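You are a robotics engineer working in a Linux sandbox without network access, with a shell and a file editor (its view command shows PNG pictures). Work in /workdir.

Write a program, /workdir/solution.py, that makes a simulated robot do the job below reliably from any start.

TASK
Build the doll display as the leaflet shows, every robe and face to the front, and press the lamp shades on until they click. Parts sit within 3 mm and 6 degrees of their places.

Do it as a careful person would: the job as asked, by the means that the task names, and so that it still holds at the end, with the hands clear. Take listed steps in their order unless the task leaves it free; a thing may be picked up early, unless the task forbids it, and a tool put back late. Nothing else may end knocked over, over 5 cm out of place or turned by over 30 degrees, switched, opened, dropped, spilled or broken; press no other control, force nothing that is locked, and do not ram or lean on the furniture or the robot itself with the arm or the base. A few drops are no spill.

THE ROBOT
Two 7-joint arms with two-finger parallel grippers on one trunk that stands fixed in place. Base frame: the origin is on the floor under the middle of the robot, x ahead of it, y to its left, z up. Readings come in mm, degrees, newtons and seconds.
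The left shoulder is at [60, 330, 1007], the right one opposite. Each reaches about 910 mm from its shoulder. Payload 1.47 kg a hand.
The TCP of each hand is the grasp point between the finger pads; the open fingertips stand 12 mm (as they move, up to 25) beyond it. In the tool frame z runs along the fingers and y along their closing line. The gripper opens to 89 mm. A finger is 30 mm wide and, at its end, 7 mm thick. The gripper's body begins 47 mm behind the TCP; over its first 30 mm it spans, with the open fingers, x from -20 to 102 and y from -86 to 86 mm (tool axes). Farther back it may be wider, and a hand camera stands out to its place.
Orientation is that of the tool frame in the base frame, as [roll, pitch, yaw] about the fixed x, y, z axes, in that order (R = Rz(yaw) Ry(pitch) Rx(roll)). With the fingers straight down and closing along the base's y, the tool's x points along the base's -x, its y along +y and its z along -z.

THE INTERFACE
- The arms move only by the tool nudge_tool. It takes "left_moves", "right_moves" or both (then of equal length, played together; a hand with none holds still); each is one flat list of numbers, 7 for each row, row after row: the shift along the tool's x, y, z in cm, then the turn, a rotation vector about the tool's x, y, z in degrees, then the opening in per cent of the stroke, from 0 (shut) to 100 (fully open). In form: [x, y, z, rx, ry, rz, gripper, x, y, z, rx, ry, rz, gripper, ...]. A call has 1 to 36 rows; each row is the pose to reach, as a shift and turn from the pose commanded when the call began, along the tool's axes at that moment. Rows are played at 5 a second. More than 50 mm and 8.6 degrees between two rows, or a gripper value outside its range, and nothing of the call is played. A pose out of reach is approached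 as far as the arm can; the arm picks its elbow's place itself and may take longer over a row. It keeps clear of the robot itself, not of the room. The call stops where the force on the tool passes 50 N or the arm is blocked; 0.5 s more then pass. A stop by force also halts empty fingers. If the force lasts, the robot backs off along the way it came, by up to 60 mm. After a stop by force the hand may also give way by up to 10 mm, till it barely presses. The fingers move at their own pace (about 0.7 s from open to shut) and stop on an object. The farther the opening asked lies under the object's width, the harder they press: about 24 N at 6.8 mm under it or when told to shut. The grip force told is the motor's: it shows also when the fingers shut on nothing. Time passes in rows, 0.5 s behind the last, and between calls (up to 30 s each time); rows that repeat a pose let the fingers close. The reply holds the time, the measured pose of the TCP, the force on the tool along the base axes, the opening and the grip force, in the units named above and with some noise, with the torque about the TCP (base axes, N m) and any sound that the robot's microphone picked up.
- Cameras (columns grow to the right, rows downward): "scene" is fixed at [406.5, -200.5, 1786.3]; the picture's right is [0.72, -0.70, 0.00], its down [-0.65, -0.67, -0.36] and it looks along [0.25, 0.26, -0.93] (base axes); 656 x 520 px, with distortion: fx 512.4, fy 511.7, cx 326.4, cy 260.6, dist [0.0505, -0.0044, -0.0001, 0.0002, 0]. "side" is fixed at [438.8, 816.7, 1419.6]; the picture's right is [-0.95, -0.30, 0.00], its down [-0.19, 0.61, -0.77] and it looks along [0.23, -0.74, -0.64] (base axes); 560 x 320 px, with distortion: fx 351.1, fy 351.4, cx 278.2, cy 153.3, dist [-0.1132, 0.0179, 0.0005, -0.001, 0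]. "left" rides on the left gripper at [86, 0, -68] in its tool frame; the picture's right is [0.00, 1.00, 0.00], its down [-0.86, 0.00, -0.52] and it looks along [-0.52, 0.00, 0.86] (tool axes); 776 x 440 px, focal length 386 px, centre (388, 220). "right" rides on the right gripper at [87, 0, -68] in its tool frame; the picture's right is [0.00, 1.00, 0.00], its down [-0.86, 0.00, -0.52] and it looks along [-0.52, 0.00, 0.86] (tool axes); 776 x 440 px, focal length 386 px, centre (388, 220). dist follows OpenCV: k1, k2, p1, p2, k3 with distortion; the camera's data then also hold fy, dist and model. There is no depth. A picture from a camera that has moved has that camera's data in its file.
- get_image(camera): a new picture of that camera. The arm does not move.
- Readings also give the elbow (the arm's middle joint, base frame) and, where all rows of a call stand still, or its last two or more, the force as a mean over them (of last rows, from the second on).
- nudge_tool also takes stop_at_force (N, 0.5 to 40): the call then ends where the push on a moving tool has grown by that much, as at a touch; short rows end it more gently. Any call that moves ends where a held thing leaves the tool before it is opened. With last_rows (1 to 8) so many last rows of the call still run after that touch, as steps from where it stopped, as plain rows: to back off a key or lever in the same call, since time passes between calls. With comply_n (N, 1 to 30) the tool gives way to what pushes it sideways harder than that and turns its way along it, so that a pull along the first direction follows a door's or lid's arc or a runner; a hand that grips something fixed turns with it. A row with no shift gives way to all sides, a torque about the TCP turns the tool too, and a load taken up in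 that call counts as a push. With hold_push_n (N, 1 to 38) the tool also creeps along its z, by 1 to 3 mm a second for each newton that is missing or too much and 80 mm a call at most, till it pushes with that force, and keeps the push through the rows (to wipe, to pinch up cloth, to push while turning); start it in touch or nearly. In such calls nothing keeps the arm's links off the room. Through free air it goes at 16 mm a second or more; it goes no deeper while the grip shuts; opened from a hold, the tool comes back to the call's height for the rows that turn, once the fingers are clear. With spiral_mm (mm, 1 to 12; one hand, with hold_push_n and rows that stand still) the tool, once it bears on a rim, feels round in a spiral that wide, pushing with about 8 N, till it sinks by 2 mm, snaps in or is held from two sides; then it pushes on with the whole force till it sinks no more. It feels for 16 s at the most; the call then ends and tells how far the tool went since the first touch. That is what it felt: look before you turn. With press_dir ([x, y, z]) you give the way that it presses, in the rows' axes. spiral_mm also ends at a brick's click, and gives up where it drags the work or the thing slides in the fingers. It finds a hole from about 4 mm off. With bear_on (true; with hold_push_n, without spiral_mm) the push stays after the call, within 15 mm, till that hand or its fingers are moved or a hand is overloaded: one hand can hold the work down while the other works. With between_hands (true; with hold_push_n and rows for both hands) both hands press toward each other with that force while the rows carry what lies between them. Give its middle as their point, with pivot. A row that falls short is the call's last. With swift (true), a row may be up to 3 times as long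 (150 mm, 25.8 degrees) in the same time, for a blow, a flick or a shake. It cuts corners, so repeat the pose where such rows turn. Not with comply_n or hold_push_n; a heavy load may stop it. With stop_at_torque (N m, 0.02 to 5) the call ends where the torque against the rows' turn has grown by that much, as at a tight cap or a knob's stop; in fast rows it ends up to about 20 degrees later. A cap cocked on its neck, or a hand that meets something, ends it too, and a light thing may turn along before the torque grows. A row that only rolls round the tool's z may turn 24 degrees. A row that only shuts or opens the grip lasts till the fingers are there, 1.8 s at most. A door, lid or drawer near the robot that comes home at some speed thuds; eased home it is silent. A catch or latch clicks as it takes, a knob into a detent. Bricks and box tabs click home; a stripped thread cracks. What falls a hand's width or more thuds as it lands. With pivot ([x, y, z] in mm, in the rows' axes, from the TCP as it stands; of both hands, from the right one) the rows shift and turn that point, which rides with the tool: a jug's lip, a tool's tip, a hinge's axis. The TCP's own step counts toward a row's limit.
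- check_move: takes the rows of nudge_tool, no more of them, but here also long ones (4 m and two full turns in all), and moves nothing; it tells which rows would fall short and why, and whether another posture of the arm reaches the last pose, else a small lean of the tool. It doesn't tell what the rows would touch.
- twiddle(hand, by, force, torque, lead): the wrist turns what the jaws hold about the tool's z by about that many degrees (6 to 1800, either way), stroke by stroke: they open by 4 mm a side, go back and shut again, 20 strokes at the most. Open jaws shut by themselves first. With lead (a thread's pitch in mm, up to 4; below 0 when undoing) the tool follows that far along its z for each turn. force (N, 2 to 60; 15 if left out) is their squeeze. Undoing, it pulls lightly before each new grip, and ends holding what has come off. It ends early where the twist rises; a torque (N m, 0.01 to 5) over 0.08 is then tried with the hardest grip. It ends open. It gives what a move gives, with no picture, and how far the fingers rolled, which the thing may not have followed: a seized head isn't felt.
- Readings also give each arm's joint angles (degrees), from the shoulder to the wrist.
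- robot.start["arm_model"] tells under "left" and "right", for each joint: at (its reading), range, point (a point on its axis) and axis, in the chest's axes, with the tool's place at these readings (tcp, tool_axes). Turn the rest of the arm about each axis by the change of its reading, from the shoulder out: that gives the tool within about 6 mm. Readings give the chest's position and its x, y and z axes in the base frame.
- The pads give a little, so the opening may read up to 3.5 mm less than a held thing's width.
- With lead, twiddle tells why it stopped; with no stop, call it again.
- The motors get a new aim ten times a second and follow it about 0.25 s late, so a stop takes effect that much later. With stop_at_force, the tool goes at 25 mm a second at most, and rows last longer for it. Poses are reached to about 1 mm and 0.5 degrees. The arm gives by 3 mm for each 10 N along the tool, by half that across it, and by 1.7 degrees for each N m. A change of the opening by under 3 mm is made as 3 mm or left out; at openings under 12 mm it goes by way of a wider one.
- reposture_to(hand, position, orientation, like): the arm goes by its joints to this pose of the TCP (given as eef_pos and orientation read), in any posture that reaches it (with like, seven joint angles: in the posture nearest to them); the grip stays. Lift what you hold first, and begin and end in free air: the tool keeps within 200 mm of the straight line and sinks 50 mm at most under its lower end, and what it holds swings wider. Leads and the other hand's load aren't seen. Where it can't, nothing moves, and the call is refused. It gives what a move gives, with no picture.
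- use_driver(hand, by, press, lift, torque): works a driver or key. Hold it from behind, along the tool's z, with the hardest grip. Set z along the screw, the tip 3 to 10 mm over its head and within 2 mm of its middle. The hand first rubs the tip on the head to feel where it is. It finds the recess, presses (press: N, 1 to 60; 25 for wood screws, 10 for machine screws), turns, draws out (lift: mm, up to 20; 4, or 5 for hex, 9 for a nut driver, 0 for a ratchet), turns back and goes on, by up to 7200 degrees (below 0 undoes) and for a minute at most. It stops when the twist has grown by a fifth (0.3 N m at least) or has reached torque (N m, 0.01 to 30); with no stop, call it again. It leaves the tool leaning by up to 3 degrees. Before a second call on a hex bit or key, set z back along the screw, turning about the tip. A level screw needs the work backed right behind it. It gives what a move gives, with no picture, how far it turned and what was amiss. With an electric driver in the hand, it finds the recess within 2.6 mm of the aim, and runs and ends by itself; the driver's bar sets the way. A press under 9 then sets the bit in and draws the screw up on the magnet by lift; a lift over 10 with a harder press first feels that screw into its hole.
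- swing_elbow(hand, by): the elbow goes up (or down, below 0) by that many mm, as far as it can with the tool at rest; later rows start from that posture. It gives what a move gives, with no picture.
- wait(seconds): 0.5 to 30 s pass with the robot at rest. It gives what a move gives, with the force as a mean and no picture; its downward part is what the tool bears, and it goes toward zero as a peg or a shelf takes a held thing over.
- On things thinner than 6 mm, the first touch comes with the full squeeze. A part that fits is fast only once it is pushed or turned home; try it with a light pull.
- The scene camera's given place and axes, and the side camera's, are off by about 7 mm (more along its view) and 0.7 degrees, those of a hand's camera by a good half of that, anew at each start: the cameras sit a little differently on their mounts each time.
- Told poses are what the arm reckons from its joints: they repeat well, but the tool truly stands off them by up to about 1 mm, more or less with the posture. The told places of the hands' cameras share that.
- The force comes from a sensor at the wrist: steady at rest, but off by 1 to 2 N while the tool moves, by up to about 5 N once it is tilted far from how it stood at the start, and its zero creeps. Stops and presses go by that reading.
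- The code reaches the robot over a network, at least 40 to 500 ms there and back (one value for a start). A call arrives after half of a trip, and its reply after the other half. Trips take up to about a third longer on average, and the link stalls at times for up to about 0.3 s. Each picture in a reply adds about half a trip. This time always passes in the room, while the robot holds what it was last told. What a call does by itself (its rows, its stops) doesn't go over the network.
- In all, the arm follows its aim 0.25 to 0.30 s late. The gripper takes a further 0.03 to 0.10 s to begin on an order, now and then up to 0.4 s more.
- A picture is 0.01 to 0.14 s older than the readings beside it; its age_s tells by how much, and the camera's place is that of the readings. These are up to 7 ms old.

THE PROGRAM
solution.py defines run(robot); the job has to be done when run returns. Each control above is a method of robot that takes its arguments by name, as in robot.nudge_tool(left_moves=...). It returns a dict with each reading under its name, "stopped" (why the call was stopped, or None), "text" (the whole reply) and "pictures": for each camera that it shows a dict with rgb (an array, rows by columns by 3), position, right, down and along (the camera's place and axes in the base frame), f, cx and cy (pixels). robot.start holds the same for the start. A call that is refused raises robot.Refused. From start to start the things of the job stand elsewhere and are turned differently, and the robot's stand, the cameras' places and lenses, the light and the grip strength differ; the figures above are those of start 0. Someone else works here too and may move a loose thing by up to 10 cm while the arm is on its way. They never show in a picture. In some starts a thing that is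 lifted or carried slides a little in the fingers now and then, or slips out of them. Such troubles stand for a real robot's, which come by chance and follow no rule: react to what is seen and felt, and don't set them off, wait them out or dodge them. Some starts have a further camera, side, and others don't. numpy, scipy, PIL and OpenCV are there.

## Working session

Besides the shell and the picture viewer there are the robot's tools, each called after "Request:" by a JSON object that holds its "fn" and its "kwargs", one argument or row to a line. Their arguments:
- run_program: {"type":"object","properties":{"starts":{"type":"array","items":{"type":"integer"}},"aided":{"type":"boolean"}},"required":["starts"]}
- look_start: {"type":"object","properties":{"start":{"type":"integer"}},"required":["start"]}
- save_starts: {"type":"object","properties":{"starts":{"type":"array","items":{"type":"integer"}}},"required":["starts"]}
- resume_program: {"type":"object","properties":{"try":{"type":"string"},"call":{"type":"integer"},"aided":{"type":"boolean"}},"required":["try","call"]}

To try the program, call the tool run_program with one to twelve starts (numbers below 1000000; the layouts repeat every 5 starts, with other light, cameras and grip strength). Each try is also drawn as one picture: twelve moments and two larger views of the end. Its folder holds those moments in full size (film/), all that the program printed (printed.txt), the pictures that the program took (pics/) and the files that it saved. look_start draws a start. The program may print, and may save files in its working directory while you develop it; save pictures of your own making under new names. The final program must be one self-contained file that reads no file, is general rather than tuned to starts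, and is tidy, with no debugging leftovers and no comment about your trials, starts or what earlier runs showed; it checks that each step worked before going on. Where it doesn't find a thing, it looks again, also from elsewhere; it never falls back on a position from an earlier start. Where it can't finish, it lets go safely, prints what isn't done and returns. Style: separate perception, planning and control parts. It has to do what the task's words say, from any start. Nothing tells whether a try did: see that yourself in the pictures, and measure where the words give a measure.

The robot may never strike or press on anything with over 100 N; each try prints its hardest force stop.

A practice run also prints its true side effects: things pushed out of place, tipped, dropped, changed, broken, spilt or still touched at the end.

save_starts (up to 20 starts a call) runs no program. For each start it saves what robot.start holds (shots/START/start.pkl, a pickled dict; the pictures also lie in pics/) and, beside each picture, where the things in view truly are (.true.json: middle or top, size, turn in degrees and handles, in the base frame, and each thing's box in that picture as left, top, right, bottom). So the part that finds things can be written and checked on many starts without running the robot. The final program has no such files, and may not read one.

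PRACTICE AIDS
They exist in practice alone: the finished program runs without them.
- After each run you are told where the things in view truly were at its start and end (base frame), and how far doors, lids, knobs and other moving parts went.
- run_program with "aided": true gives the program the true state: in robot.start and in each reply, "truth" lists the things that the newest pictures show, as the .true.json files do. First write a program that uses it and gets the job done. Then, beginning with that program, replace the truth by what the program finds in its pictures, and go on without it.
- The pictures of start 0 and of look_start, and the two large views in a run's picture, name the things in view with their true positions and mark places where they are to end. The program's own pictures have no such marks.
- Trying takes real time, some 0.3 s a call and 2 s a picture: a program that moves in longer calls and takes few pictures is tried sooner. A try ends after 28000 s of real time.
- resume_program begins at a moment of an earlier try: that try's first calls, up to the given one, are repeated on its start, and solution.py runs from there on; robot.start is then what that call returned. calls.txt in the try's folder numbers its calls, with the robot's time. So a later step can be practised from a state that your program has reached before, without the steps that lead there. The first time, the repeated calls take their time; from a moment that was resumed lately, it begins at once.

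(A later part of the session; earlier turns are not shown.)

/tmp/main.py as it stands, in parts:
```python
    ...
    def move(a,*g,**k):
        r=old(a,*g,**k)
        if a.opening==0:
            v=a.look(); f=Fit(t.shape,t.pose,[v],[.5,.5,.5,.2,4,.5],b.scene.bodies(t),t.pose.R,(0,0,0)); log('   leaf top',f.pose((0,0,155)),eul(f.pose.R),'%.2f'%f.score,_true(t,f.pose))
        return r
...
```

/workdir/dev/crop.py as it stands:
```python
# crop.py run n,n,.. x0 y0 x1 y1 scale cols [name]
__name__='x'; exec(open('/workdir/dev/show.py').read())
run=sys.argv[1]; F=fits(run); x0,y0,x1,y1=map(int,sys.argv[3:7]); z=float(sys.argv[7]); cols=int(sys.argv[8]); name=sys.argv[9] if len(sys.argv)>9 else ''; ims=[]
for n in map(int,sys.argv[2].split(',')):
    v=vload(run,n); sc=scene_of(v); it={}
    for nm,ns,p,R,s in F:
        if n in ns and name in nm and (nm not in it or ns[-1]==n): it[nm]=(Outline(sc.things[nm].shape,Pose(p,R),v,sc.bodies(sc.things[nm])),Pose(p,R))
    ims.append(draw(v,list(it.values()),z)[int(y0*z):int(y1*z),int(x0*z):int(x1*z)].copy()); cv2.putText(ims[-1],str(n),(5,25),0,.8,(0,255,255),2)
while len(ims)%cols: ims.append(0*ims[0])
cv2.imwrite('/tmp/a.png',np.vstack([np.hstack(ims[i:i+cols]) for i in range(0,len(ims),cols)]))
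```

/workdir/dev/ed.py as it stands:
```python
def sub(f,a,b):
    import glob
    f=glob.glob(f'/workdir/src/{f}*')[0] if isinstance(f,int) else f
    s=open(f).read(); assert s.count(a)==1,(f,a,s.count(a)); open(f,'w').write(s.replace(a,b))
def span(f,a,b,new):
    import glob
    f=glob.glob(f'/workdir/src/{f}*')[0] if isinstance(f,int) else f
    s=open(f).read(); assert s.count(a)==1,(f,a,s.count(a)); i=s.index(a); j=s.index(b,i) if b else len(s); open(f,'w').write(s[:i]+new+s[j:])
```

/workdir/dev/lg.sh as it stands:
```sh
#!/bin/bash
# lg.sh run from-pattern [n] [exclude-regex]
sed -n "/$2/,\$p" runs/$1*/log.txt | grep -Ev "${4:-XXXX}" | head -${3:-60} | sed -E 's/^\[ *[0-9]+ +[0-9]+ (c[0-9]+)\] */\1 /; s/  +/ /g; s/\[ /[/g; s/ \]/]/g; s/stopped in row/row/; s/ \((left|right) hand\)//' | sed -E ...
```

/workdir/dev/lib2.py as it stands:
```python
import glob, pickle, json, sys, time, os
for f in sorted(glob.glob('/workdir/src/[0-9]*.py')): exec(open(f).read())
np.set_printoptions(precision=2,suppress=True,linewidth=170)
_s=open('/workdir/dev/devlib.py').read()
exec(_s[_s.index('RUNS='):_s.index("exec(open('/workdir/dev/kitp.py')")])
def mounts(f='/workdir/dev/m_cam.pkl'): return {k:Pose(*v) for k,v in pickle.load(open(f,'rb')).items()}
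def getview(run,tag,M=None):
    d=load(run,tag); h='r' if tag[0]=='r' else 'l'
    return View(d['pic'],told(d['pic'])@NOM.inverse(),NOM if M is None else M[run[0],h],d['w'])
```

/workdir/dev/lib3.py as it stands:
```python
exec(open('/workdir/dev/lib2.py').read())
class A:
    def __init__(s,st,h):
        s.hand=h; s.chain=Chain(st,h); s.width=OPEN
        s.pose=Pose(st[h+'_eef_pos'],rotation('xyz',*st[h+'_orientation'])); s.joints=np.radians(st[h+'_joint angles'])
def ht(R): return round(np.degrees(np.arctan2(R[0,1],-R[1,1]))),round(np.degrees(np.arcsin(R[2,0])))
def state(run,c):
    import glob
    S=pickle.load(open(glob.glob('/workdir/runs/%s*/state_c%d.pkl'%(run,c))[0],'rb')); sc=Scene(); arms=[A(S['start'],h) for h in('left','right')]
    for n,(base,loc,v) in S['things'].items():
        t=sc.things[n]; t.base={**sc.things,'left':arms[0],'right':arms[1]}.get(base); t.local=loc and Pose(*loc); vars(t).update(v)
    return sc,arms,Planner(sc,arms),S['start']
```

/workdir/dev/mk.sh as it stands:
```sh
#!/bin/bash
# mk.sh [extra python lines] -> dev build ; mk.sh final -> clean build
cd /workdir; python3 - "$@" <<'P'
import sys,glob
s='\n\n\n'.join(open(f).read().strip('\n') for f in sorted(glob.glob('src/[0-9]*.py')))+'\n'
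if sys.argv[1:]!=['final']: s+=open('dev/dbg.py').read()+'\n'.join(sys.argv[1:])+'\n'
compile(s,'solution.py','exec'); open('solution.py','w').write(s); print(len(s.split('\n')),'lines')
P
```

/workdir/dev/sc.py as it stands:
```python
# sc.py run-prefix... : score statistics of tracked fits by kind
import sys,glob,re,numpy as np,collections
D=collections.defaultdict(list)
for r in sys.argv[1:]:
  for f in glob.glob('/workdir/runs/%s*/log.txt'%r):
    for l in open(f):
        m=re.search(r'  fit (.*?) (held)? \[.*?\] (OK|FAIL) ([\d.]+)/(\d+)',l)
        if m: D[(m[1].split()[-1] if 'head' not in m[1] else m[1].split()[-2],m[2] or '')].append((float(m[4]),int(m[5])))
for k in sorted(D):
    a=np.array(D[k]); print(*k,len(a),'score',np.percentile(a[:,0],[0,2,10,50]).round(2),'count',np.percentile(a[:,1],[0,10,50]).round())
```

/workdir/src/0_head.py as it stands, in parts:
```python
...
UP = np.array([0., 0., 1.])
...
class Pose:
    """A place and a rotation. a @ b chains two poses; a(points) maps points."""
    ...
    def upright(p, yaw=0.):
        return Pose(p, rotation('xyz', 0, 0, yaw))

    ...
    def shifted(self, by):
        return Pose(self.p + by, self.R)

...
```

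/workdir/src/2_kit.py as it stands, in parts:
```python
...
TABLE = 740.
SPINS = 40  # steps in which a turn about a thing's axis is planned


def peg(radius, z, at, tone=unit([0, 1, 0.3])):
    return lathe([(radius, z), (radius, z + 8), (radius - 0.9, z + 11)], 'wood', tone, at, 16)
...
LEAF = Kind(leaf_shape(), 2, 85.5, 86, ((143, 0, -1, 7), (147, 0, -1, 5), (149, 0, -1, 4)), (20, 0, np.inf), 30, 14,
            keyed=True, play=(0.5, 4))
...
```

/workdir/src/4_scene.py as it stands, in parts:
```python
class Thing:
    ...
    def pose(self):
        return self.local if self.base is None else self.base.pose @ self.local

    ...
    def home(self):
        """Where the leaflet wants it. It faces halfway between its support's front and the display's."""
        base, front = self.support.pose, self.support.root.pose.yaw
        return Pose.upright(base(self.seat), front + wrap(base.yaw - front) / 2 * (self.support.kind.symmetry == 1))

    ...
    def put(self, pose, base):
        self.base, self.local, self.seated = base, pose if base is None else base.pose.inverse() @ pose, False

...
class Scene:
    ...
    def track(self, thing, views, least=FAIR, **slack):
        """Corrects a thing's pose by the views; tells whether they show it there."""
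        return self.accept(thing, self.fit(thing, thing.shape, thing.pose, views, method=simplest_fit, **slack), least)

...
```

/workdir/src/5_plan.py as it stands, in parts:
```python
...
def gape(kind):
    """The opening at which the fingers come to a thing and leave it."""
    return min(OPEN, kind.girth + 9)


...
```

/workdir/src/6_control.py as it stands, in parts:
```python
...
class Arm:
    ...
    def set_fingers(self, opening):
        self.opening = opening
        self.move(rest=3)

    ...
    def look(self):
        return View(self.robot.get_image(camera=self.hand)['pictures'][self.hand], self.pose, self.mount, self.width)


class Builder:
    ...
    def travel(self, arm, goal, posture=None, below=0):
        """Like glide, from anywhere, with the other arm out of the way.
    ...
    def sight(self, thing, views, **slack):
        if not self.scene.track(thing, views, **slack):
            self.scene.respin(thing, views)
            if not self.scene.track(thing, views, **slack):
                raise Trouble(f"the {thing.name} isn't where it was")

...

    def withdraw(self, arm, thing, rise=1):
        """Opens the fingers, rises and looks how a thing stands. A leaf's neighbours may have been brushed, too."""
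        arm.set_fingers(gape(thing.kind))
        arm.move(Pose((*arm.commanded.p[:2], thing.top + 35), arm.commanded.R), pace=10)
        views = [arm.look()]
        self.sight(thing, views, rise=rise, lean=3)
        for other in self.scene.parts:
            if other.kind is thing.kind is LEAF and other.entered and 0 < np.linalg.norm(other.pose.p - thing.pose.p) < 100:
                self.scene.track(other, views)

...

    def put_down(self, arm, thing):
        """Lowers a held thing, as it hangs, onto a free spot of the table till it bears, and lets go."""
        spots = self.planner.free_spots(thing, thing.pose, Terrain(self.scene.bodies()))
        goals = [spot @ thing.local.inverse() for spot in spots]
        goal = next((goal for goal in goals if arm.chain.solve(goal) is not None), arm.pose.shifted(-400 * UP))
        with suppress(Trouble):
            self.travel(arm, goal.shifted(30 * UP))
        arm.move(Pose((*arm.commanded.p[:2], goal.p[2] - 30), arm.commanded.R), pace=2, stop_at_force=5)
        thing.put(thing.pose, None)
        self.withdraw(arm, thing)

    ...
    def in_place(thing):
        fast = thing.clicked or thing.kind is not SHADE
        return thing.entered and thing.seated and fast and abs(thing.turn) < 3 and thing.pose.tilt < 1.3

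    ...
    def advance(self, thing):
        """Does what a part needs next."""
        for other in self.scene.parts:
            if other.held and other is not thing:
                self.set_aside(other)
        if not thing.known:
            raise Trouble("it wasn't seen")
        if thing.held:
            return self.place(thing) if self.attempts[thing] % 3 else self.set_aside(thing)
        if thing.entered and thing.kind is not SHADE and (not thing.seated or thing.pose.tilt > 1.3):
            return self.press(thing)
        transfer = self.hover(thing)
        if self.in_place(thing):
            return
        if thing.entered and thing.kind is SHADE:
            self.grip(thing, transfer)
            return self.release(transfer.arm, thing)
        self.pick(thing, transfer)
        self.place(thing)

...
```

```bash
cd /workdir && cat > /tmp/e.py <<'E'
exec(open('/workdir/dev/ed.py').read())
span(6,"    def withdraw(self","    def put_down(",'''    def withdraw(self, arm, thing):
        """Opens the fingers, rises and looks how a thing stands."""
        arm.set_fingers(gape(thing.kind))
        arm.move(Pose((*arm.commanded.p[:2], thing.top + 35), arm.commanded.R), pace=10)
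        self.check_stand(thing, [arm.look()])

    def check_stand(self, thing, views):
        """Measures whether a thing leans. A leaf's foot is bound to its slot, and its neighbours may have been brushed."""
        if thing.kind is not LEAF:
            return self.sight(thing, views, lean=3)
        self.sight(thing, views, reach=1)
        for other in self.scene.parts:
            if other.kind is LEAF and other.entered and 0 < np.linalg.norm(other.pose.p - thing.pose.p) < 100:
                self.scene.track(other, views, reach=1)

    def press(self, thing):
        """Sets the shut fingers lightly on a part that sticks in its seat. The top of a tipped leaf is drawn back over its foot."""
        crest = thing.shape.height * UP
        arm, posture, touch = self.planner.touch(thing.pose(crest))
        arm.opening, before = gape(thing.kind), thing.pose(crest)
        self.travel(arm, touch.shifted(25 * UP), posture, 25)
        self.check_stand(thing, [arm.look()])
        if self.in_place(thing):
            return
        touch, back = touch.shifted(thing.pose(crest) - before), thing.pose.R[:, 0]
        draw = OVERHANG * (thing.kind is LEAF and thing.pose.tilt > UPRIGHT) * np.sign(back[2]) * back * (1, 1, 0)
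        arm.set_fingers(0)
        arm.move(touch.shifted(10 * UP), pace=10)
        arm.move(touch.shifted(-(thing.kind.entry + 6) * UP), pace=1, stop_at_force=4)
        pressed = arm.pose.shifted(-2 * UP)
        arm.move(pressed, pressed.shifted(draw), pace=1, rest=3)
        arm.move(arm.commanded.shifted(8 * UP), pace=1)
        arm.move(arm.commanded.shifted(25 * UP), pace=10)
        thing.put(Pose.upright(thing.home.p, thing.pose.yaw), thing.base)
        self.withdraw(arm, thing)

''')
sub(6,"abs(thing.turn) < 3 and thing.pose.tilt < 1.3","abs(thing.turn) < 3 and thing.pose.tilt < UPRIGHT")
sub(6,"or thing.pose.tilt > 1.3)","or thing.pose.tilt > UPRIGHT)")
sub(2,"SPINS = 40  # steps in which a turn about a thing's axis is planned\n","""SPINS = 40      # steps in which a turn about a thing's axis is planned
UPRIGHT = 1.3   # the greatest lean that counts as none
OVERHANG = 6.8  # of a leaf's top, when it has tipped against the side of its slot
""")
E
python3 /tmp/e.py && dev/mk.sh "LIMIT=4"
```

```text
1865 lines
```

Request:
{"fn": "run_program", "kwargs": {
  "starts": [35,36,37,38,39,40,41,42],
  "aided": true
}}

```text
start 35: the program ran to its end; ended at 1090 s after 711 calls; force stops 0; side effects: none; picture: runs/032_start35/film.png
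truly, at the start (base frame, mm): black dais middle [715.0, 64.0, 755.0], turned -92.0 degrees; red step middle [560.0, 69.0, 765.0], turned -80.0 degrees; gold screen leaf middle [724.0, 365.0, 823.0], turned -2.0 degrees; gold screen leaf middle [723.0, 320.0, 823.0], turned -2.0 degrees; gold screen leaf middle [722.0, 267.0, 823.0], turned -2.0 degrees; blue doll body middle [823.0, -136.0, 763.0], turned -93.0 degrees; tall-hatted doll head middle [694.0, -215.0, 779.0], turned -94.0 degrees; purple doll body middle [571.0, -243.0, 763.0], turned -109.0 degrees; crowned doll head middle [690.0, -159.0, 773.0], turned -76.0 degrees; pink doll body middle [827.0, -226.0, 760.0], turned -59.0 degrees; bare doll head middle [747.0, -240.0, 771.0], turned -103.0 degrees; yellow doll body middle [557.0, -154.0, 760.0], turned -117.0 degrees; bare doll head middle [741.0, -128.0, 771.0], turned -67.0 degrees; green doll body middle [551.0, -315.0, 760.0], turned -94.0 degrees; bare doll head middle [744.0, -184.0, 771.0], turned -85.0 degrees; black lamp stem middle [594.0, 355.0, 785.0], turned -90.0 degrees
truly, at the end (base frame, mm): black dais middle [715.0, 64.0, 755.0], turned -92.0 degrees; red step middle [741.0, 63.0, 785.0], turned -92.0 degrees; gold screen leaf middle [786.0, 151.0, 823.0], turned -92.0 degrees; gold screen leaf middle [783.0, 61.0, 823.0], turned -92.0 degrees; gold screen leaf middle [779.0, -29.0, 823.0], turned 88.0 degrees; blue doll body middle [743.0, 105.0, 823.0], turned -91.0 degrees; tall-hatted doll head middle [743.0, 106.0, 863.0], turned -94.0 degrees; purple doll body middle [740.0, 21.0, 823.0], turned -91.0 degrees; crowned doll head middle [740.0, 20.0, 856.0], turned -92.0 degrees; pink doll body middle [672.0, 126.0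, 780.0], turned -92.0 degrees; bare doll head middle [667.0, 6.0, 807.0], turned -92.0 degrees; yellow doll body middle [669.0, 66.0, 780.0], turned -92.0 degrees; bare doll head middle [672.0, 126.0, 807.0], turned -91.0 degrees; green doll body middle [666.0, 6.0, 780.0], turned -91.0 degrees; bare doll head middle [669.0, 66.0, 807.0], turned -92.0 degrees; black lamp stem middle [737.0, -47.0, 823.0], turned -56.0 degrees

start 36: the program ran to its end; ended at 861 s after 498 calls; force stops 0; side effects: doll step on the floor; picture: runs/032_start36/film.png
truly, at the start (base frame, mm): black dais middle [729.0, 48.0, 755.0], turned -88.0 degrees; red step middle [563.0, 41.0, 765.0], turned -97.0 degrees; gold screen leaf middle [702.0, 354.0, 823.0], turned 4.0 degrees; gold screen leaf middle [705.0, 309.0, 823.0], turned 4.0 degrees; gold screen leaf middle [709.0, 256.0, 823.0], turned 4.0 degrees; blue doll body middle [822.0, -155.0, 763.0], turned -72.0 degrees; tall-hatted doll head middle [694.0, -243.0, 779.0], turned -94.0 degrees; purple doll body middle [614.0, -245.0, 763.0], turned -119.0 degrees; crowned doll head middle [691.0, -187.0, 773.0], turned -76.0 degrees; pink doll body middle [814.0, -265.0, 760.0], turned -77.0 degrees; bare doll head middle [748.0, -268.0, 771.0], turned -103.0 degrees; yellow doll body middle [558.0, -163.0, 760.0], turned -117.0 degrees; bare doll head middle [741.0, -156.0, 771.0], turned -67.0 degrees; green doll body middle [624.0, -327.0, 760.0], turned -97.0 degrees; bare doll head middle [745.0, -212.0, 771.0], turned -85.0 degrees; black lamp stem middle [568.0, 281.0, 785.0], turned -109.0 degrees
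truly, at the end (base frame, mm): black dais middle [729.0, 48.0, 755.0], turned -88.0 degrees; red step middle [574.0, 346.0, 28.0], turned 130.0 degrees; gold screen leaf middle [702.0, 354.0, 823.0], turned 4.0 degrees; gold screen leaf middle [705.0, 309.0, 823.0], turned 4.0 degrees; gold screen leaf middle [709.0, 256.0, 823.0], turned 4.0 degrees; blue doll body middle [822.0, -155.0, 763.0], turned -72.0 degrees; tall-hatted doll head middle [694.0, -243.0, 779.0], turned -94.0 degrees; purple doll body middle [614.0, -245.0, 763.0], turned -119.0 degrees; crowned doll head middle [691.0, -187.0, 773.0], turned -76.0 degrees; pink doll body middle [814.0, -265.0, 760.0], turned -77.0 degrees; bare doll head middle [748.0, -268.0, 771.0], turned -103.0 degrees; yellow doll body middle [558.0, -163.0, 760.0], turned -117.0 degrees; bare doll head middle [741.0, -156.0, 771.0], turned -67.0 degrees; green doll body middle [624.0, -327.0, 760.0], turned -97.0 degrees; bare doll head middle [745.0, -212.0, 771.0], turned -85.0 degrees; black lamp stem middle [568.0, 281.0, 785.0], turned -109.0 degrees
step: it didn't go in
step: it didn't go in
step: the step isn't where it was
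step: the step isn't where it was
step: the step isn't where it was
ENOUGH

start 37: the program ran to its end; ended at 1016 s after 731 calls; force stops 0; side effects: none; picture: runs/032_start37/film.png
truly, at the start (base frame, mm): black dais middle [735.0, 65.0, 755.0], turned -91.0 degrees; red step middle [598.0, 92.0, 765.0], turned -91.0 degrees; gold screen leaf middle [724.0, 360.0, 823.0], turned -1.0 degrees; gold screen leaf middle [723.0, 315.0, 823.0], turned -1.0 degrees; gold screen leaf middle [723.0, 262.0, 823.0], turned -1.0 degrees; blue doll body middle [816.0, -135.0, 763.0], turned -77.0 degrees; tall-hatted doll head middle [697.0, -220.0, 779.0], turned -95.0 degrees; purple doll body middle [555.0, -256.0, 763.0], turned -88.0 degrees; crowned doll head middle [695.0, -164.0, 773.0], turned -77.0 degrees; pink doll body middle [812.0, -273.0, 760.0], turned -70.0 degrees; bare doll head middle [750.0, -247.0, 771.0], turned -104.0 degrees; yellow doll body middle [560.0, -112.0, 760.0], turned -123.0 degrees; bare doll head middle [747.0, -135.0, 771.0], turned -68.0 degrees; green doll body middle [634.0, -318.0, 760.0], turned -95.0 degrees; bare doll head middle [748.0, -191.0, 771.0], turned -86.0 degrees; black lamp stem middle [538.0, 328.0, 785.0], turned -81.0 degrees
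truly, at the end (base frame, mm): black dais middle [735.0, 65.0, 755.0], turned -91.0 degrees; red step middle [760.0, 65.0, 785.0], turned -91.0 degrees; gold screen leaf middle [805.0, 153.0, 823.0], turned -91.0 degrees; gold screen leaf middle [804.0, 63.0, 824.0], turned -91.0 degrees; gold screen leaf middle [801.0, -27.0, 823.0], turned 89.0 degrees; blue doll body middle [762.0, 107.0, 823.0], turned -91.0 degrees; tall-hatted doll head middle [762.0, 107.0, 863.0], turned -92.0 degrees; purple doll body middle [760.0, 23.0, 823.0], turned -91.0 degrees; crowned doll head middle [760.0, 23.0, 856.0], turned -91.0 degrees; pink doll body middle [690.0, 126.0, 780.0], turned -91.0 degrees; bare doll head middle [688.0, 6.0, 807.0], turned -91.0 degrees; yellow doll body middle [689.0, 66.0, 780.0], turned -91.0 degrees; bare doll head middle [690.0, 125.0, 807.0], turned -92.0 degrees; green doll body middle [688.0, 6.0, 780.0], turned -90.0 degrees; bare doll head middle [689.0, 66.0, 807.0], turned -91.0 degrees; black lamp stem middle [759.0, -45.0, 823.0], turned -54.0 degrees
Not done: middle leaf

start 38: the program ran to its end; ended at 1768 s after 1269 calls; force stops 0; side effects: none; picture: runs/032_start38/film.png
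truly, at the start (base frame, mm): black dais middle [726.0, 59.0, 755.0], turned -92.0 degrees; red step middle [590.0, 74.0, 765.0], turned -90.0 degrees; gold screen leaf middle [755.0, 364.0, 823.0], turned -13.0 degrees; gold screen leaf middle [745.0, 320.0, 823.0], turned -13.0 degrees; gold screen leaf middle [734.0, 269.0, 823.0], turned -13.0 degrees; blue doll body middle [837.0, -155.0, 763.0], turned -102.0 degrees; tall-hatted doll head middle [699.0, -238.0, 779.0], turned -97.0 degrees; purple doll body middle [595.0, -248.0, 763.0], turned -92.0 degrees; crowned doll head middle [699.0, -182.0, 773.0], turned -79.0 degrees; pink doll body middle [833.0, -251.0, 760.0], turned -71.0 degrees; bare doll head middle [751.0, -266.0, 771.0], turned -106.0 degrees; yellow doll body middle [564.0, -107.0, 760.0], turned -111.0 degrees; bare doll head middle [751.0, -154.0, 771.0], turned -70.0 degrees; green doll body middle [602.0, -359.0, 760.0], turned -91.0 degrees; bare doll head middle [751.0, -210.0, 771.0], turned -88.0 degrees; black lamp stem middle [548.0, 341.0, 785.0], turned -83.0 degrees
truly, at the end (base frame, mm): black dais middle [726.0, 59.0, 755.0], turned -92.0 degrees; red step middle [752.0, 57.0, 785.0], turned -92.0 degrees; gold screen leaf middle [797.0, 146.0, 823.0], turned -92.0 degrees; gold screen leaf middle [794.0, 56.0, 823.0], turned -92.0 degrees; gold screen leaf middle [789.0, -34.0, 823.0], turned -92.0 degrees; blue doll body middle [754.0, 99.0, 823.0], turned -92.0 degrees; tall-hatted doll head middle [754.0, 99.0, 863.0], turned -93.0 degrees; purple doll body middle [750.0, 15.0, 823.0], turned -91.0 degrees; crowned doll head middle [751.0, 15.0, 856.0], turned -92.0 degrees; pink doll body middle [682.0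, 121.0, 780.0], turned -92.0 degrees; bare doll head middle [677.0, 2.0, 807.0], turned -92.0 degrees; yellow doll body middle [680.0, 60.0, 780.0], turned -91.0 degrees; bare doll head middle [683.0, 121.0, 807.0], turned -92.0 degrees; green doll body middle [677.0, 1.0, 780.0], turned -91.0 degrees; bare doll head middle [680.0, 61.0, 807.0], turned -92.0 degrees; black lamp stem middle [757.0, 167.0, 823.0], turned -66.0 degrees
green tree: it didn't go in
green tree: it didn't go in
left stem: the left stem isn't where it was
pink tree: it didn't go in

start 39: the program ran to its end; ended at 1182 s after 736 calls; force stops 0; side effects: none; picture: runs/032_start39/film.png
truly, at the start (base frame, mm): black dais middle [732.0, 63.0, 755.0], turned -85.0 degrees; red step middle [565.0, 51.0, 765.0], turned -95.0 degrees; gold screen leaf middle [723.0, 369.0, 823.0], turned 1.0 degrees; gold screen leaf middle [724.0, 324.0, 823.0], turned 1.0 degrees; gold screen leaf middle [726.0, 271.0, 823.0], turned 1.0 degrees; blue doll body middle [831.0, -151.0, 763.0], turned -84.0 degrees; tall-hatted doll head middle [694.0, -220.0, 779.0], turned -97.0 degrees; purple doll body middle [601.0, -229.0, 763.0], turned -98.0 degrees; crowned doll head middle [694.0, -164.0, 773.0], turned -79.0 degrees; pink doll body middle [817.0, -225.0, 760.0], turned -68.0 degrees; bare doll head middle [747.0, -248.0, 771.0], turned -106.0 degrees; yellow doll body middle [606.0, -137.0, 760.0], turned -102.0 degrees; bare doll head middle [746.0, -136.0, 771.0], turned -70.0 degrees; green doll body middle [634.0, -334.0, 760.0], turned -74.0 degrees; bare doll head middle [746.0, -192.0, 771.0], turned -88.0 degrees; black lamp stem middle [608.0, 360.0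, 785.0], turned -98.0 degrees
truly, at the end (base frame, mm): black dais middle [732.0, 63.0, 755.0], turned -85.0 degrees; red step middle [758.0, 65.0, 785.0], turned 95.0 degrees; gold screen leaf middle [792.0, 159.0, 823.0], turned -85.0 degrees; gold screen leaf middle [800.0, 68.0, 823.0], turned 95.0 degrees; gold screen leaf middle [808.0, -21.0, 823.0], turned 95.0 degrees; blue doll body middle [755.0, 107.0, 823.0], turned -85.0 degrees; tall-hatted doll head middle [755.0, 107.0, 863.0], turned -85.0 degrees; purple doll body middle [762.0, 23.0, 823.0], turned -84.0 degrees; crowned doll head middle [762.0, 24.0, 856.0], turned -85.0 degrees; pink doll body middle [681.0, 119.0, 780.0], turned -83.0 degrees; bare doll head middle [692.0, -1.0, 807.0], turned -87.0 degrees; yellow doll body middle [687.0, 59.0, 780.0], turned -84.0 degrees; bare doll head middle [681.0, 119.0, 807.0], turned -87.0 degrees; green doll body middle [692.0, -1.0, 780.0], turned -84.0 degrees; bare doll head middle [687.0, 59.0, 807.0], turned -84.0 degrees; black lamp stem middle [749.0, 175.0, 823.0], turned -70.0 degrees
pink body: no grip suits it
pink body: no grip suits it
pink body: the pink body isn't where it was

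start 40: the program ran to its end; ended at 1331 s after 744 calls; force stops 0; side effects: none; picture: runs/032_start40/film.png
truly, at the start (base frame, mm): black dais middle [715.0, 64.0, 755.0], turned -92.0 degrees; red step middle [560.0, 68.0, 765.0], turned -80.0 degrees; gold screen leaf middle [724.0, 365.0, 823.0], turned -2.0 degrees; gold screen leaf middle [723.0, 320.0, 823.0], turned -2.0 degrees; gold screen leaf middle [722.0, 267.0, 823.0], turned -2.0 degrees; blue doll body middle [823.0, -136.0, 763.0], turned -93.0 degrees; tall-hatted doll head middle [694.0, -215.0, 779.0], turned -94.0 degrees; purple doll body middle [571.0, -243.0, 763.0], turned -109.0 degrees; crowned doll head middle [690.0, -159.0, 773.0], turned -76.0 degrees; pink doll body middle [827.0, -226.0, 760.0], turned -59.0 degrees; bare doll head middle [747.0, -240.0, 771.0], turned -103.0 degrees; yellow doll body middle [557.0, -154.0, 760.0], turned -117.0 degrees; bare doll head middle [741.0, -128.0, 771.0], turned -67.0 degrees; green doll body middle [551.0, -315.0, 760.0], turned -94.0 degrees; bare doll head middle [744.0, -184.0, 771.0], turned -85.0 degrees; black lamp stem middle [594.0, 354.0, 785.0], turned -91.0 degrees
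truly, at the end (base frame, mm): black dais middle [738.0, 49.0, 755.0], turned -88.0 degrees; red step middle [763.0, 50.0, 785.0], turned -88.0 degrees; gold screen leaf middle [802.0, 141.0, 823.0], turned -88.0 degrees; gold screen leaf middle [802.0, 51.0, 823.0], turned -88.0 degrees; gold screen leaf middle [806.0, -39.0, 823.0], turned 92.0 degrees; blue doll body middle [761.0, 92.0, 823.0], turned -88.0 degrees; tall-hatted doll head middle [762.0, 92.0, 863.0], turned -89.0 degrees; purple doll body middle [764.0, 9.0, 823.0], turned -88.0 degrees; crowned doll head middle [764.0, 9.0, 856.0], turned -88.0 degrees; pink doll body middle [690.0, 107.0, 780.0], turned -88.0 degrees; bare doll head middle [747.0, -240.0, 771.0], turned -103.0 degrees; yellow doll body middle [588.0, -179.0, 760.0], turned -144.0 degrees; bare doll head middle [741.0, -128.0, 771.0], turned -67.0 degrees; green doll body middle [551.0, -315.0, 760.0], turned -94.0 degrees; bare doll head middle [744.0, -184.0, 771.0], turned -85.0 degrees; black lamp stem middle [767.0, -59.0, 823.0], turned -52.0 degrees
yellow body: no grip suits it
right leaf: it isn't in the fingers
right leaf: no grip suits it
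right stem: the right stem isn't where it was
right leaf: no grip suits it
ENOUGH

start 41: the program ran to its end; ended at 1644 s after 1035 calls; force stops 0; side effects: none; picture: runs/032_start41/film.png
truly, at the start (base frame, mm): black dais middle [729.0, 48.0, 755.0], turned -88.0 degrees; red step middle [563.0, 41.0, 765.0], turned -97.0 degrees; gold screen leaf middle [702.0, 354.0, 823.0], turned 4.0 degrees; gold screen leaf middle [705.0, 309.0, 823.0], turned 4.0 degrees; gold screen leaf middle [709.0, 256.0, 823.0], turned 4.0 degrees; blue doll body middle [822.0, -155.0, 763.0], turned -72.0 degrees; tall-hatted doll head middle [694.0, -243.0, 779.0], turned -94.0 degrees; purple doll body middle [614.0, -245.0, 763.0], turned -119.0 degrees; crowned doll head middle [691.0, -187.0, 773.0], turned -76.0 degrees; pink doll body middle [814.0, -265.0, 760.0], turned -77.0 degrees; bare doll head middle [748.0, -268.0, 771.0], turned -103.0 degrees; yellow doll body middle [558.0, -162.0, 760.0], turned -117.0 degrees; bare doll head middle [741.0, -156.0, 771.0], turned -67.0 degrees; green doll body middle [624.0, -327.0, 760.0], turned -97.0 degrees; bare doll head middle [745.0, -212.0, 771.0], turned -85.0 degrees; black lamp stem middle [568.0, 281.0, 785.0], turned -109.0 degrees
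truly, at the end (base frame, mm): black dais middle [729.0, 48.0, 755.0], turned -88.0 degrees; red step middle [755.0, 50.0, 785.0], turned 92.0 degrees; gold screen leaf middle [793.0, 141.0, 823.0], turned 92.0 degrees; gold screen leaf middle [797.0, 51.0, 823.0], turned 92.0 degrees; gold screen leaf middle [800.0, -39.0, 823.0], turned 92.0 degrees; blue doll body middle [753.0, 92.0, 823.0], turned -87.0 degrees; tall-hatted doll head middle [753.0, 92.0, 863.0], turned -89.0 degrees; purple doll body middle [757.0, 8.0, 823.0], turned -86.0 degrees; crowned doll head middle [758.0, 8.0, 856.0], turned -87.0 degrees; pink doll body middle [680.0, 107.0, 780.0], turned -87.0 degrees; bare doll head middle [686.0, -14.0, 807.0], turned -87.0 degrees; yellow doll body middle [683.0, 47.0, 780.0], turned -88.0 degrees; bare doll head middle [680.0, 107.0, 807.0], turned -88.0 degrees; green doll body middle [686.0, -14.0, 780.0], turned -86.0 degrees; bare doll head middle [683.0, 47.0, 807.0], turned -86.0 degrees; black lamp stem middle [760.0, -60.0, 823.0], turned -78.0 degrees
step: it didn't go in
step: it didn't go in
step: no grip suits it

start 42: the program ran to its end; ended at 1106 s after 666 calls; force stops 0; side effects: none; picture: runs/032_start42/film.png
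truly, at the start (base frame, mm): black dais middle [735.0, 65.0, 755.0], turned -91.0 degrees; red step middle [598.0, 92.0, 765.0], turned -91.0 degrees; gold screen leaf middle [724.0, 360.0, 823.0], turned -1.0 degrees; gold screen leaf middle [723.0, 315.0, 823.0], turned -1.0 degrees; gold screen leaf middle [723.0, 262.0, 823.0], turned -1.0 degrees; blue doll body middle [816.0, -135.0, 763.0], turned -77.0 degrees; tall-hatted doll head middle [697.0, -220.0, 779.0], turned -95.0 degrees; purple doll body middle [555.0, -256.0, 763.0], turned -88.0 degrees; crowned doll head middle [695.0, -164.0, 773.0], turned -77.0 degrees; pink doll body middle [812.0, -273.0, 760.0], turned -70.0 degrees; bare doll head middle [750.0, -247.0, 771.0], turned -104.0 degrees; yellow doll body middle [560.0, -112.0, 760.0], turned -123.0 degrees; bare doll head middle [747.0, -135.0, 771.0], turned -68.0 degrees; green doll body middle [634.0, -318.0, 760.0], turned -95.0 degrees; bare doll head middle [748.0, -191.0, 771.0], turned -86.0 degrees; black lamp stem middle [538.0, 328.0, 785.0], turned -81.0 degrees
truly, at the end (base frame, mm): black dais middle [735.0, 65.0, 755.0], turned -91.0 degrees; red step middle [761.0, 64.0, 785.0], turned -91.0 degrees; gold screen leaf middle [804.0, 153.0, 823.0], turned -91.0 degrees; gold screen leaf middle [803.0, 63.0, 823.0], turned -91.0 degrees; gold screen leaf middle [800.0, -27.0, 823.0], turned 89.0 degrees; blue doll body middle [762.0, 106.0, 823.0], turned -91.0 degrees; tall-hatted doll head middle [762.0, 106.0, 863.0], turned -91.0 degrees; purple doll body middle [760.0, 23.0, 823.0], turned -91.0 degrees; crowned doll head middle [760.0, 23.0, 856.0], turned -91.0 degrees; pink doll body middle [690.0, 126.0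, 780.0], turned -90.0 degrees; bare doll head middle [688.0, 6.0, 807.0], turned -91.0 degrees; yellow doll body middle [688.0, 66.0, 780.0], turned -90.0 degrees; bare doll head middle [690.0, 126.0, 807.0], turned -91.0 degrees; green doll body middle [688.0, 6.0, 780.0], turned -90.0 degrees; bare doll head middle [689.0, 66.0, 807.0], turned -91.0 degrees; black lamp stem middle [763.0, 175.0, 823.0], turned -119.0 degrees
```

```bash
cd /workdir; W=170 dev/lg.sh 032_start41 "===== step" 34 "fingers|inserted,"; echo; W=170 dev/lg.sh 032_start36 "===== step" 70 "fingers|inserted,|look|insert step" | grep -E "nudge|plan|held" | head -14
```

```text
c52 ===== step 1
c52 plan step left (83,35) (-88,35) dais [754.7 48.8 760.] -177.6 grip [-0. -2.6 33.] [180. -35. 90.]
c59 look 13 l [563.2 37.9 825.5] (83,35) w66.9 ag80
c59 fit step [13] OK 0.74/113 d [-16.3 5.8 -1.] [-0.2 -0. -1.5] at [546.8 46.2 739.] [-0.2 -0. -8.6] 
c59 plan step left (81,35) (-88,35) dais [754.7 48.8 760.] -177.6 grip [-0. -2.6 33.] [180. -35. 90.]
c62 look 14 l [546.2 43.6 825.8] (81,35) w66.9 ag88
c62 fit step [14] OK 0.75/129 d [-0.7 -0.1 -0.6] [-0. -0. -0.1] at [546.1 46.2 739.4] [-0. -0. -8.8] 
c65 look 15 l [546.1 44. 772.9] (81,35) w66.9 ag89
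c65 fit step [15] OK 0.89/144 d [0.3 0. -1.4] [-0. 0. 0.] at [546.5 46.2 738.6] [-0. 0. -8.7] 
c68 lifted [0.5 -1.7 -0.3]
c69 look 16 l [546.2 43.5 791.7] (81,35) w56.0 ag89
c69 fit step held [16] OK 0.85/102 d [0.5 -0.2 -1.2] [-0.3 0. -0.3] at [546.5 46.4 757.4] [-0.2 0. -9.] 
c72 look 17 l [752.3 91.7 817.7] (-87,36) w56.0 ag58
c72 fit step held [17] OK 0.84/101 d [-0.1 -0. 0.2] [0.1 0. 0.1] at [752.6 88.5 783.6] [0.4 0.1 -177.4] 
c72 fit dais [17] OK 0.93/145 d [-0.2 -0.1 0.7] [-0. 0. -0.] at [728.5 47.6 740.7] [-0. 0. 2.3] TRUE d[0.5 0.4] foot 740 yaw 2 tilt 0
c76 look 18 l [754.3 52. 811.] (-88,35) w56.0 ag48
c76 fit step held [18] OK 0.85/102 d [-0. -0. 0.] [0. 0. 0.] at [754.3 49. 776.8] [-0. -0.2 -177.9] 
c76 fit dais [17, 18] OK 0.72/253 d [0. 0.3 0.4] [0. -0. 0.2] at [728.5 47.9 740.4] [0. -0. 2.6] TRUE d[0.5 0.1] foot 740 yaw 2 tilt 0
c76 insert step goal [754.3 52.1 794.2]
c78 nudge l 24 {'saf': 6} [755.3 52.3 805.2] F [-0.1 0.5 -1.1] w56.0 row 9: FORCE
c82 look 19 l [752.1 91.7 817.] (-88,35) w56.0 ag58
c82 fit step held [19] OK 0.83/100 d [-0. -0. -0.] [-0. 0. 0.] at [752.2 88.6 782.8] [0.2 -0.1 -177.5] 
c82 fit dais [19] OK 0.94/147 d [0.3 -0. 0.1] [-0. 0. -0.2] at [728.8 47.9 740.1] [-0. 0. 2.4] TRUE d[0.2 0.1] foot 740 yaw 2 tilt 0
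c86 look 20 l [754. 51.8 811.6] (-88,35) w56.0 ag50
c86 fit step held [20] OK 0.85/102 d [-0. -0. 0.] [0. 0. -0.] at [754.1 48.6 777.4] [0.2 -0.1 -177.5] 
c86 fit dais [19, 20] OK 0.94/322 d [0. -0.3 0.2] [-0. 0. -0.1] at [728.8 47.6 740.2] [-0. 0. 2.3] TRUE d[0.2 0.4] foot 740 yaw 2 tilt 0
c86 insert step goal [754.7 51.7 794.2]
c88 nudge l 24 {'saf': 6} [755.1 51.4 805.4] F [0. 0. -0.7] w56.0 row 8: FORCE
c92 look 21 l [752.6 91.6 816.6] (-88,35) w56.0 ag55
c92 fit step held [21] OK 0.85/102 d [-0. 0. 0.] [0. 0. 0.] at [752.6 88.7 782.4] [-0.2 -0.2 -177.9] 
c92 fit dais [21] OK 0.95/148 d [-0.4 0.2 -0.] [-0. -0. 0.] at [728.5 47.8 740.] [-0. -0. 2.3] TRUE d[0.5 0.2] foot 740 yaw 2 tilt 0
c96 look 22 l [754.2 51.8 811.7] (-88,35) w56.0 ag48
c96 fit step held [22] OK 0.85/102 d [0. -0. 0.] [0. -0. -0.] at [754.3 48.8 777.5] [-0.1 -0.1 -177.8] 
c96 fit dais [21, 22] OK 0.94/322 d [0.2 -0.1 0.] [-0. -0. 0.2] at [728.6 47.7 740.] [-0. -0. 2.5] TRUE d[0.4 0.3] foot 740 yaw 2 tilt 0

c52 plan step left (83,35) (-88,35) dais [753.7 50.1 760.] -177.6 grip [-0. -2.6 33.] [180. -35. 90.]
c66 fit step held [15] OK 0.90/120 d [-0.1 -0.1 -0.2] [-0.1 -0. 0.] at [567. 69.3 759.1] [-0.3 0.4 -7.1] 
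c70 fit step held [16] OK 0.89/120 d [0. -0. 0.2] [0. -0. -0.] at [751.8 89.9 781.9] [-0.1 -0. -177.7] 
c74 fit step held [17] OK 0.88/118 d [0. -0. 0.] [0. -0. -0.] at [756.2 50.2 777.1] [-0.1 0.1 -177.6] 
c76 nudge l 24 {'saf': 6} [756.1 52.3 805.1] F [-0.8 -1.7 -1.3] w56.0 row 8: FORCE
c80 fit step held [18] OK 0.90/120 d [0. -0. 0.] [0. -0. -0.] at [753. 89.9 782.4] [-0. -0. -177.6] 
c84 fit step held [19] OK 0.89/119 d [0. 0. 0.] [0. -0. -0.] at [755.2 50. 777.] [-0. -0. -177.6] 
c86 nudge l 24 {'saf': 6} [755.6 52.3 805.1] F [-1.4 -1.6 -0.8] w56.0 row 8: FORCE
c90 fit step held [20] OK 0.88/118 d [0. -0. 0.] [0. 0. 0.] at [753.8 90.1 782.4] [-0. -0. -177.6] 
c94 fit step held [21] OK 0.89/119 d [0. 0. 0.] [0. -0. -0.] at [755.6 50.1 777.] [0. -0. -177.6] 
c96 nudge l 24 {'saf': 6} [757.6 52.7 805.1] F [-0.6 -1.7 -1.7] w56.0 row 7: FORCE
c100 fit step held [22] OK 0.88/118 d [0. 0. 0.] [-0. -0. -0.] at [753.9 89.7 782.5] [-0. -0. -177.6] 
c104 fit step held [23] OK 0.88/118 d [-0. -0. 0.] [0. -0. 0.] at [755.6 50.2 777.2] [-0. -0. -177.6] 
c106 nudge l 24 {'saf': 6} [755.9 53.5 804.9] F [-1. -1.9 -1.3] w56.0 row 8: FORCE
```

```bash
cd /workdir && W=170 dev/lg.sh 032_start36 "===== step" 9 "fingers|inserted,"; python3 dev/crop.py 032_start41 13,15 0 0 776 440 1 2 step && cp /tmp/a.png /tmp/b.png && python3 dev/crop.py 032_start36 13,14 0 0 776 440 1 2 step && python3 -c "
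import cv2,numpy as np; cv2.imwrite('/tmp/a.png',np.vstack([cv2.imread('/tmp/b.png'),cv2.imread('/tmp/a.png')]))"
```

```text
c52 ===== step 1
c52 plan step left (83,35) (-88,35) dais [753.7 50.1 760.] -177.6 grip [-0. -2.6 33.] [180. -35. 90.]
c59 look 13 l [566.1 66.6 826.] (83,35) w66.9 ag87
c59 fit step [13] OK 0.65/121 d [-0.1 0. 0.] [-0. -0. 0.] at [567.2 68.9 740.] [-0. -0. -7.1] 
c62 look 14 l [566.7 66.1 773.] (83,35) w66.9 ag88
c62 fit step [14] OK 0.91/146 d [-0.1 0. -0.] [-0. -0. 0.] at [567.1 69. 740.] [-0. -0. -7.1] 
c65 lifted [1.2 0.2 -1.3]
c66 look 15 l [566.8 66.6 792.4] (83,35) w56.0 ag88
c66 fit step held [15] OK 0.90/120 d [-0.1 -0.1 -0.2] [-0.1 -0. 0.] at [567. 69.3 759.1] [-0.3 0.4 -7.1] 
```

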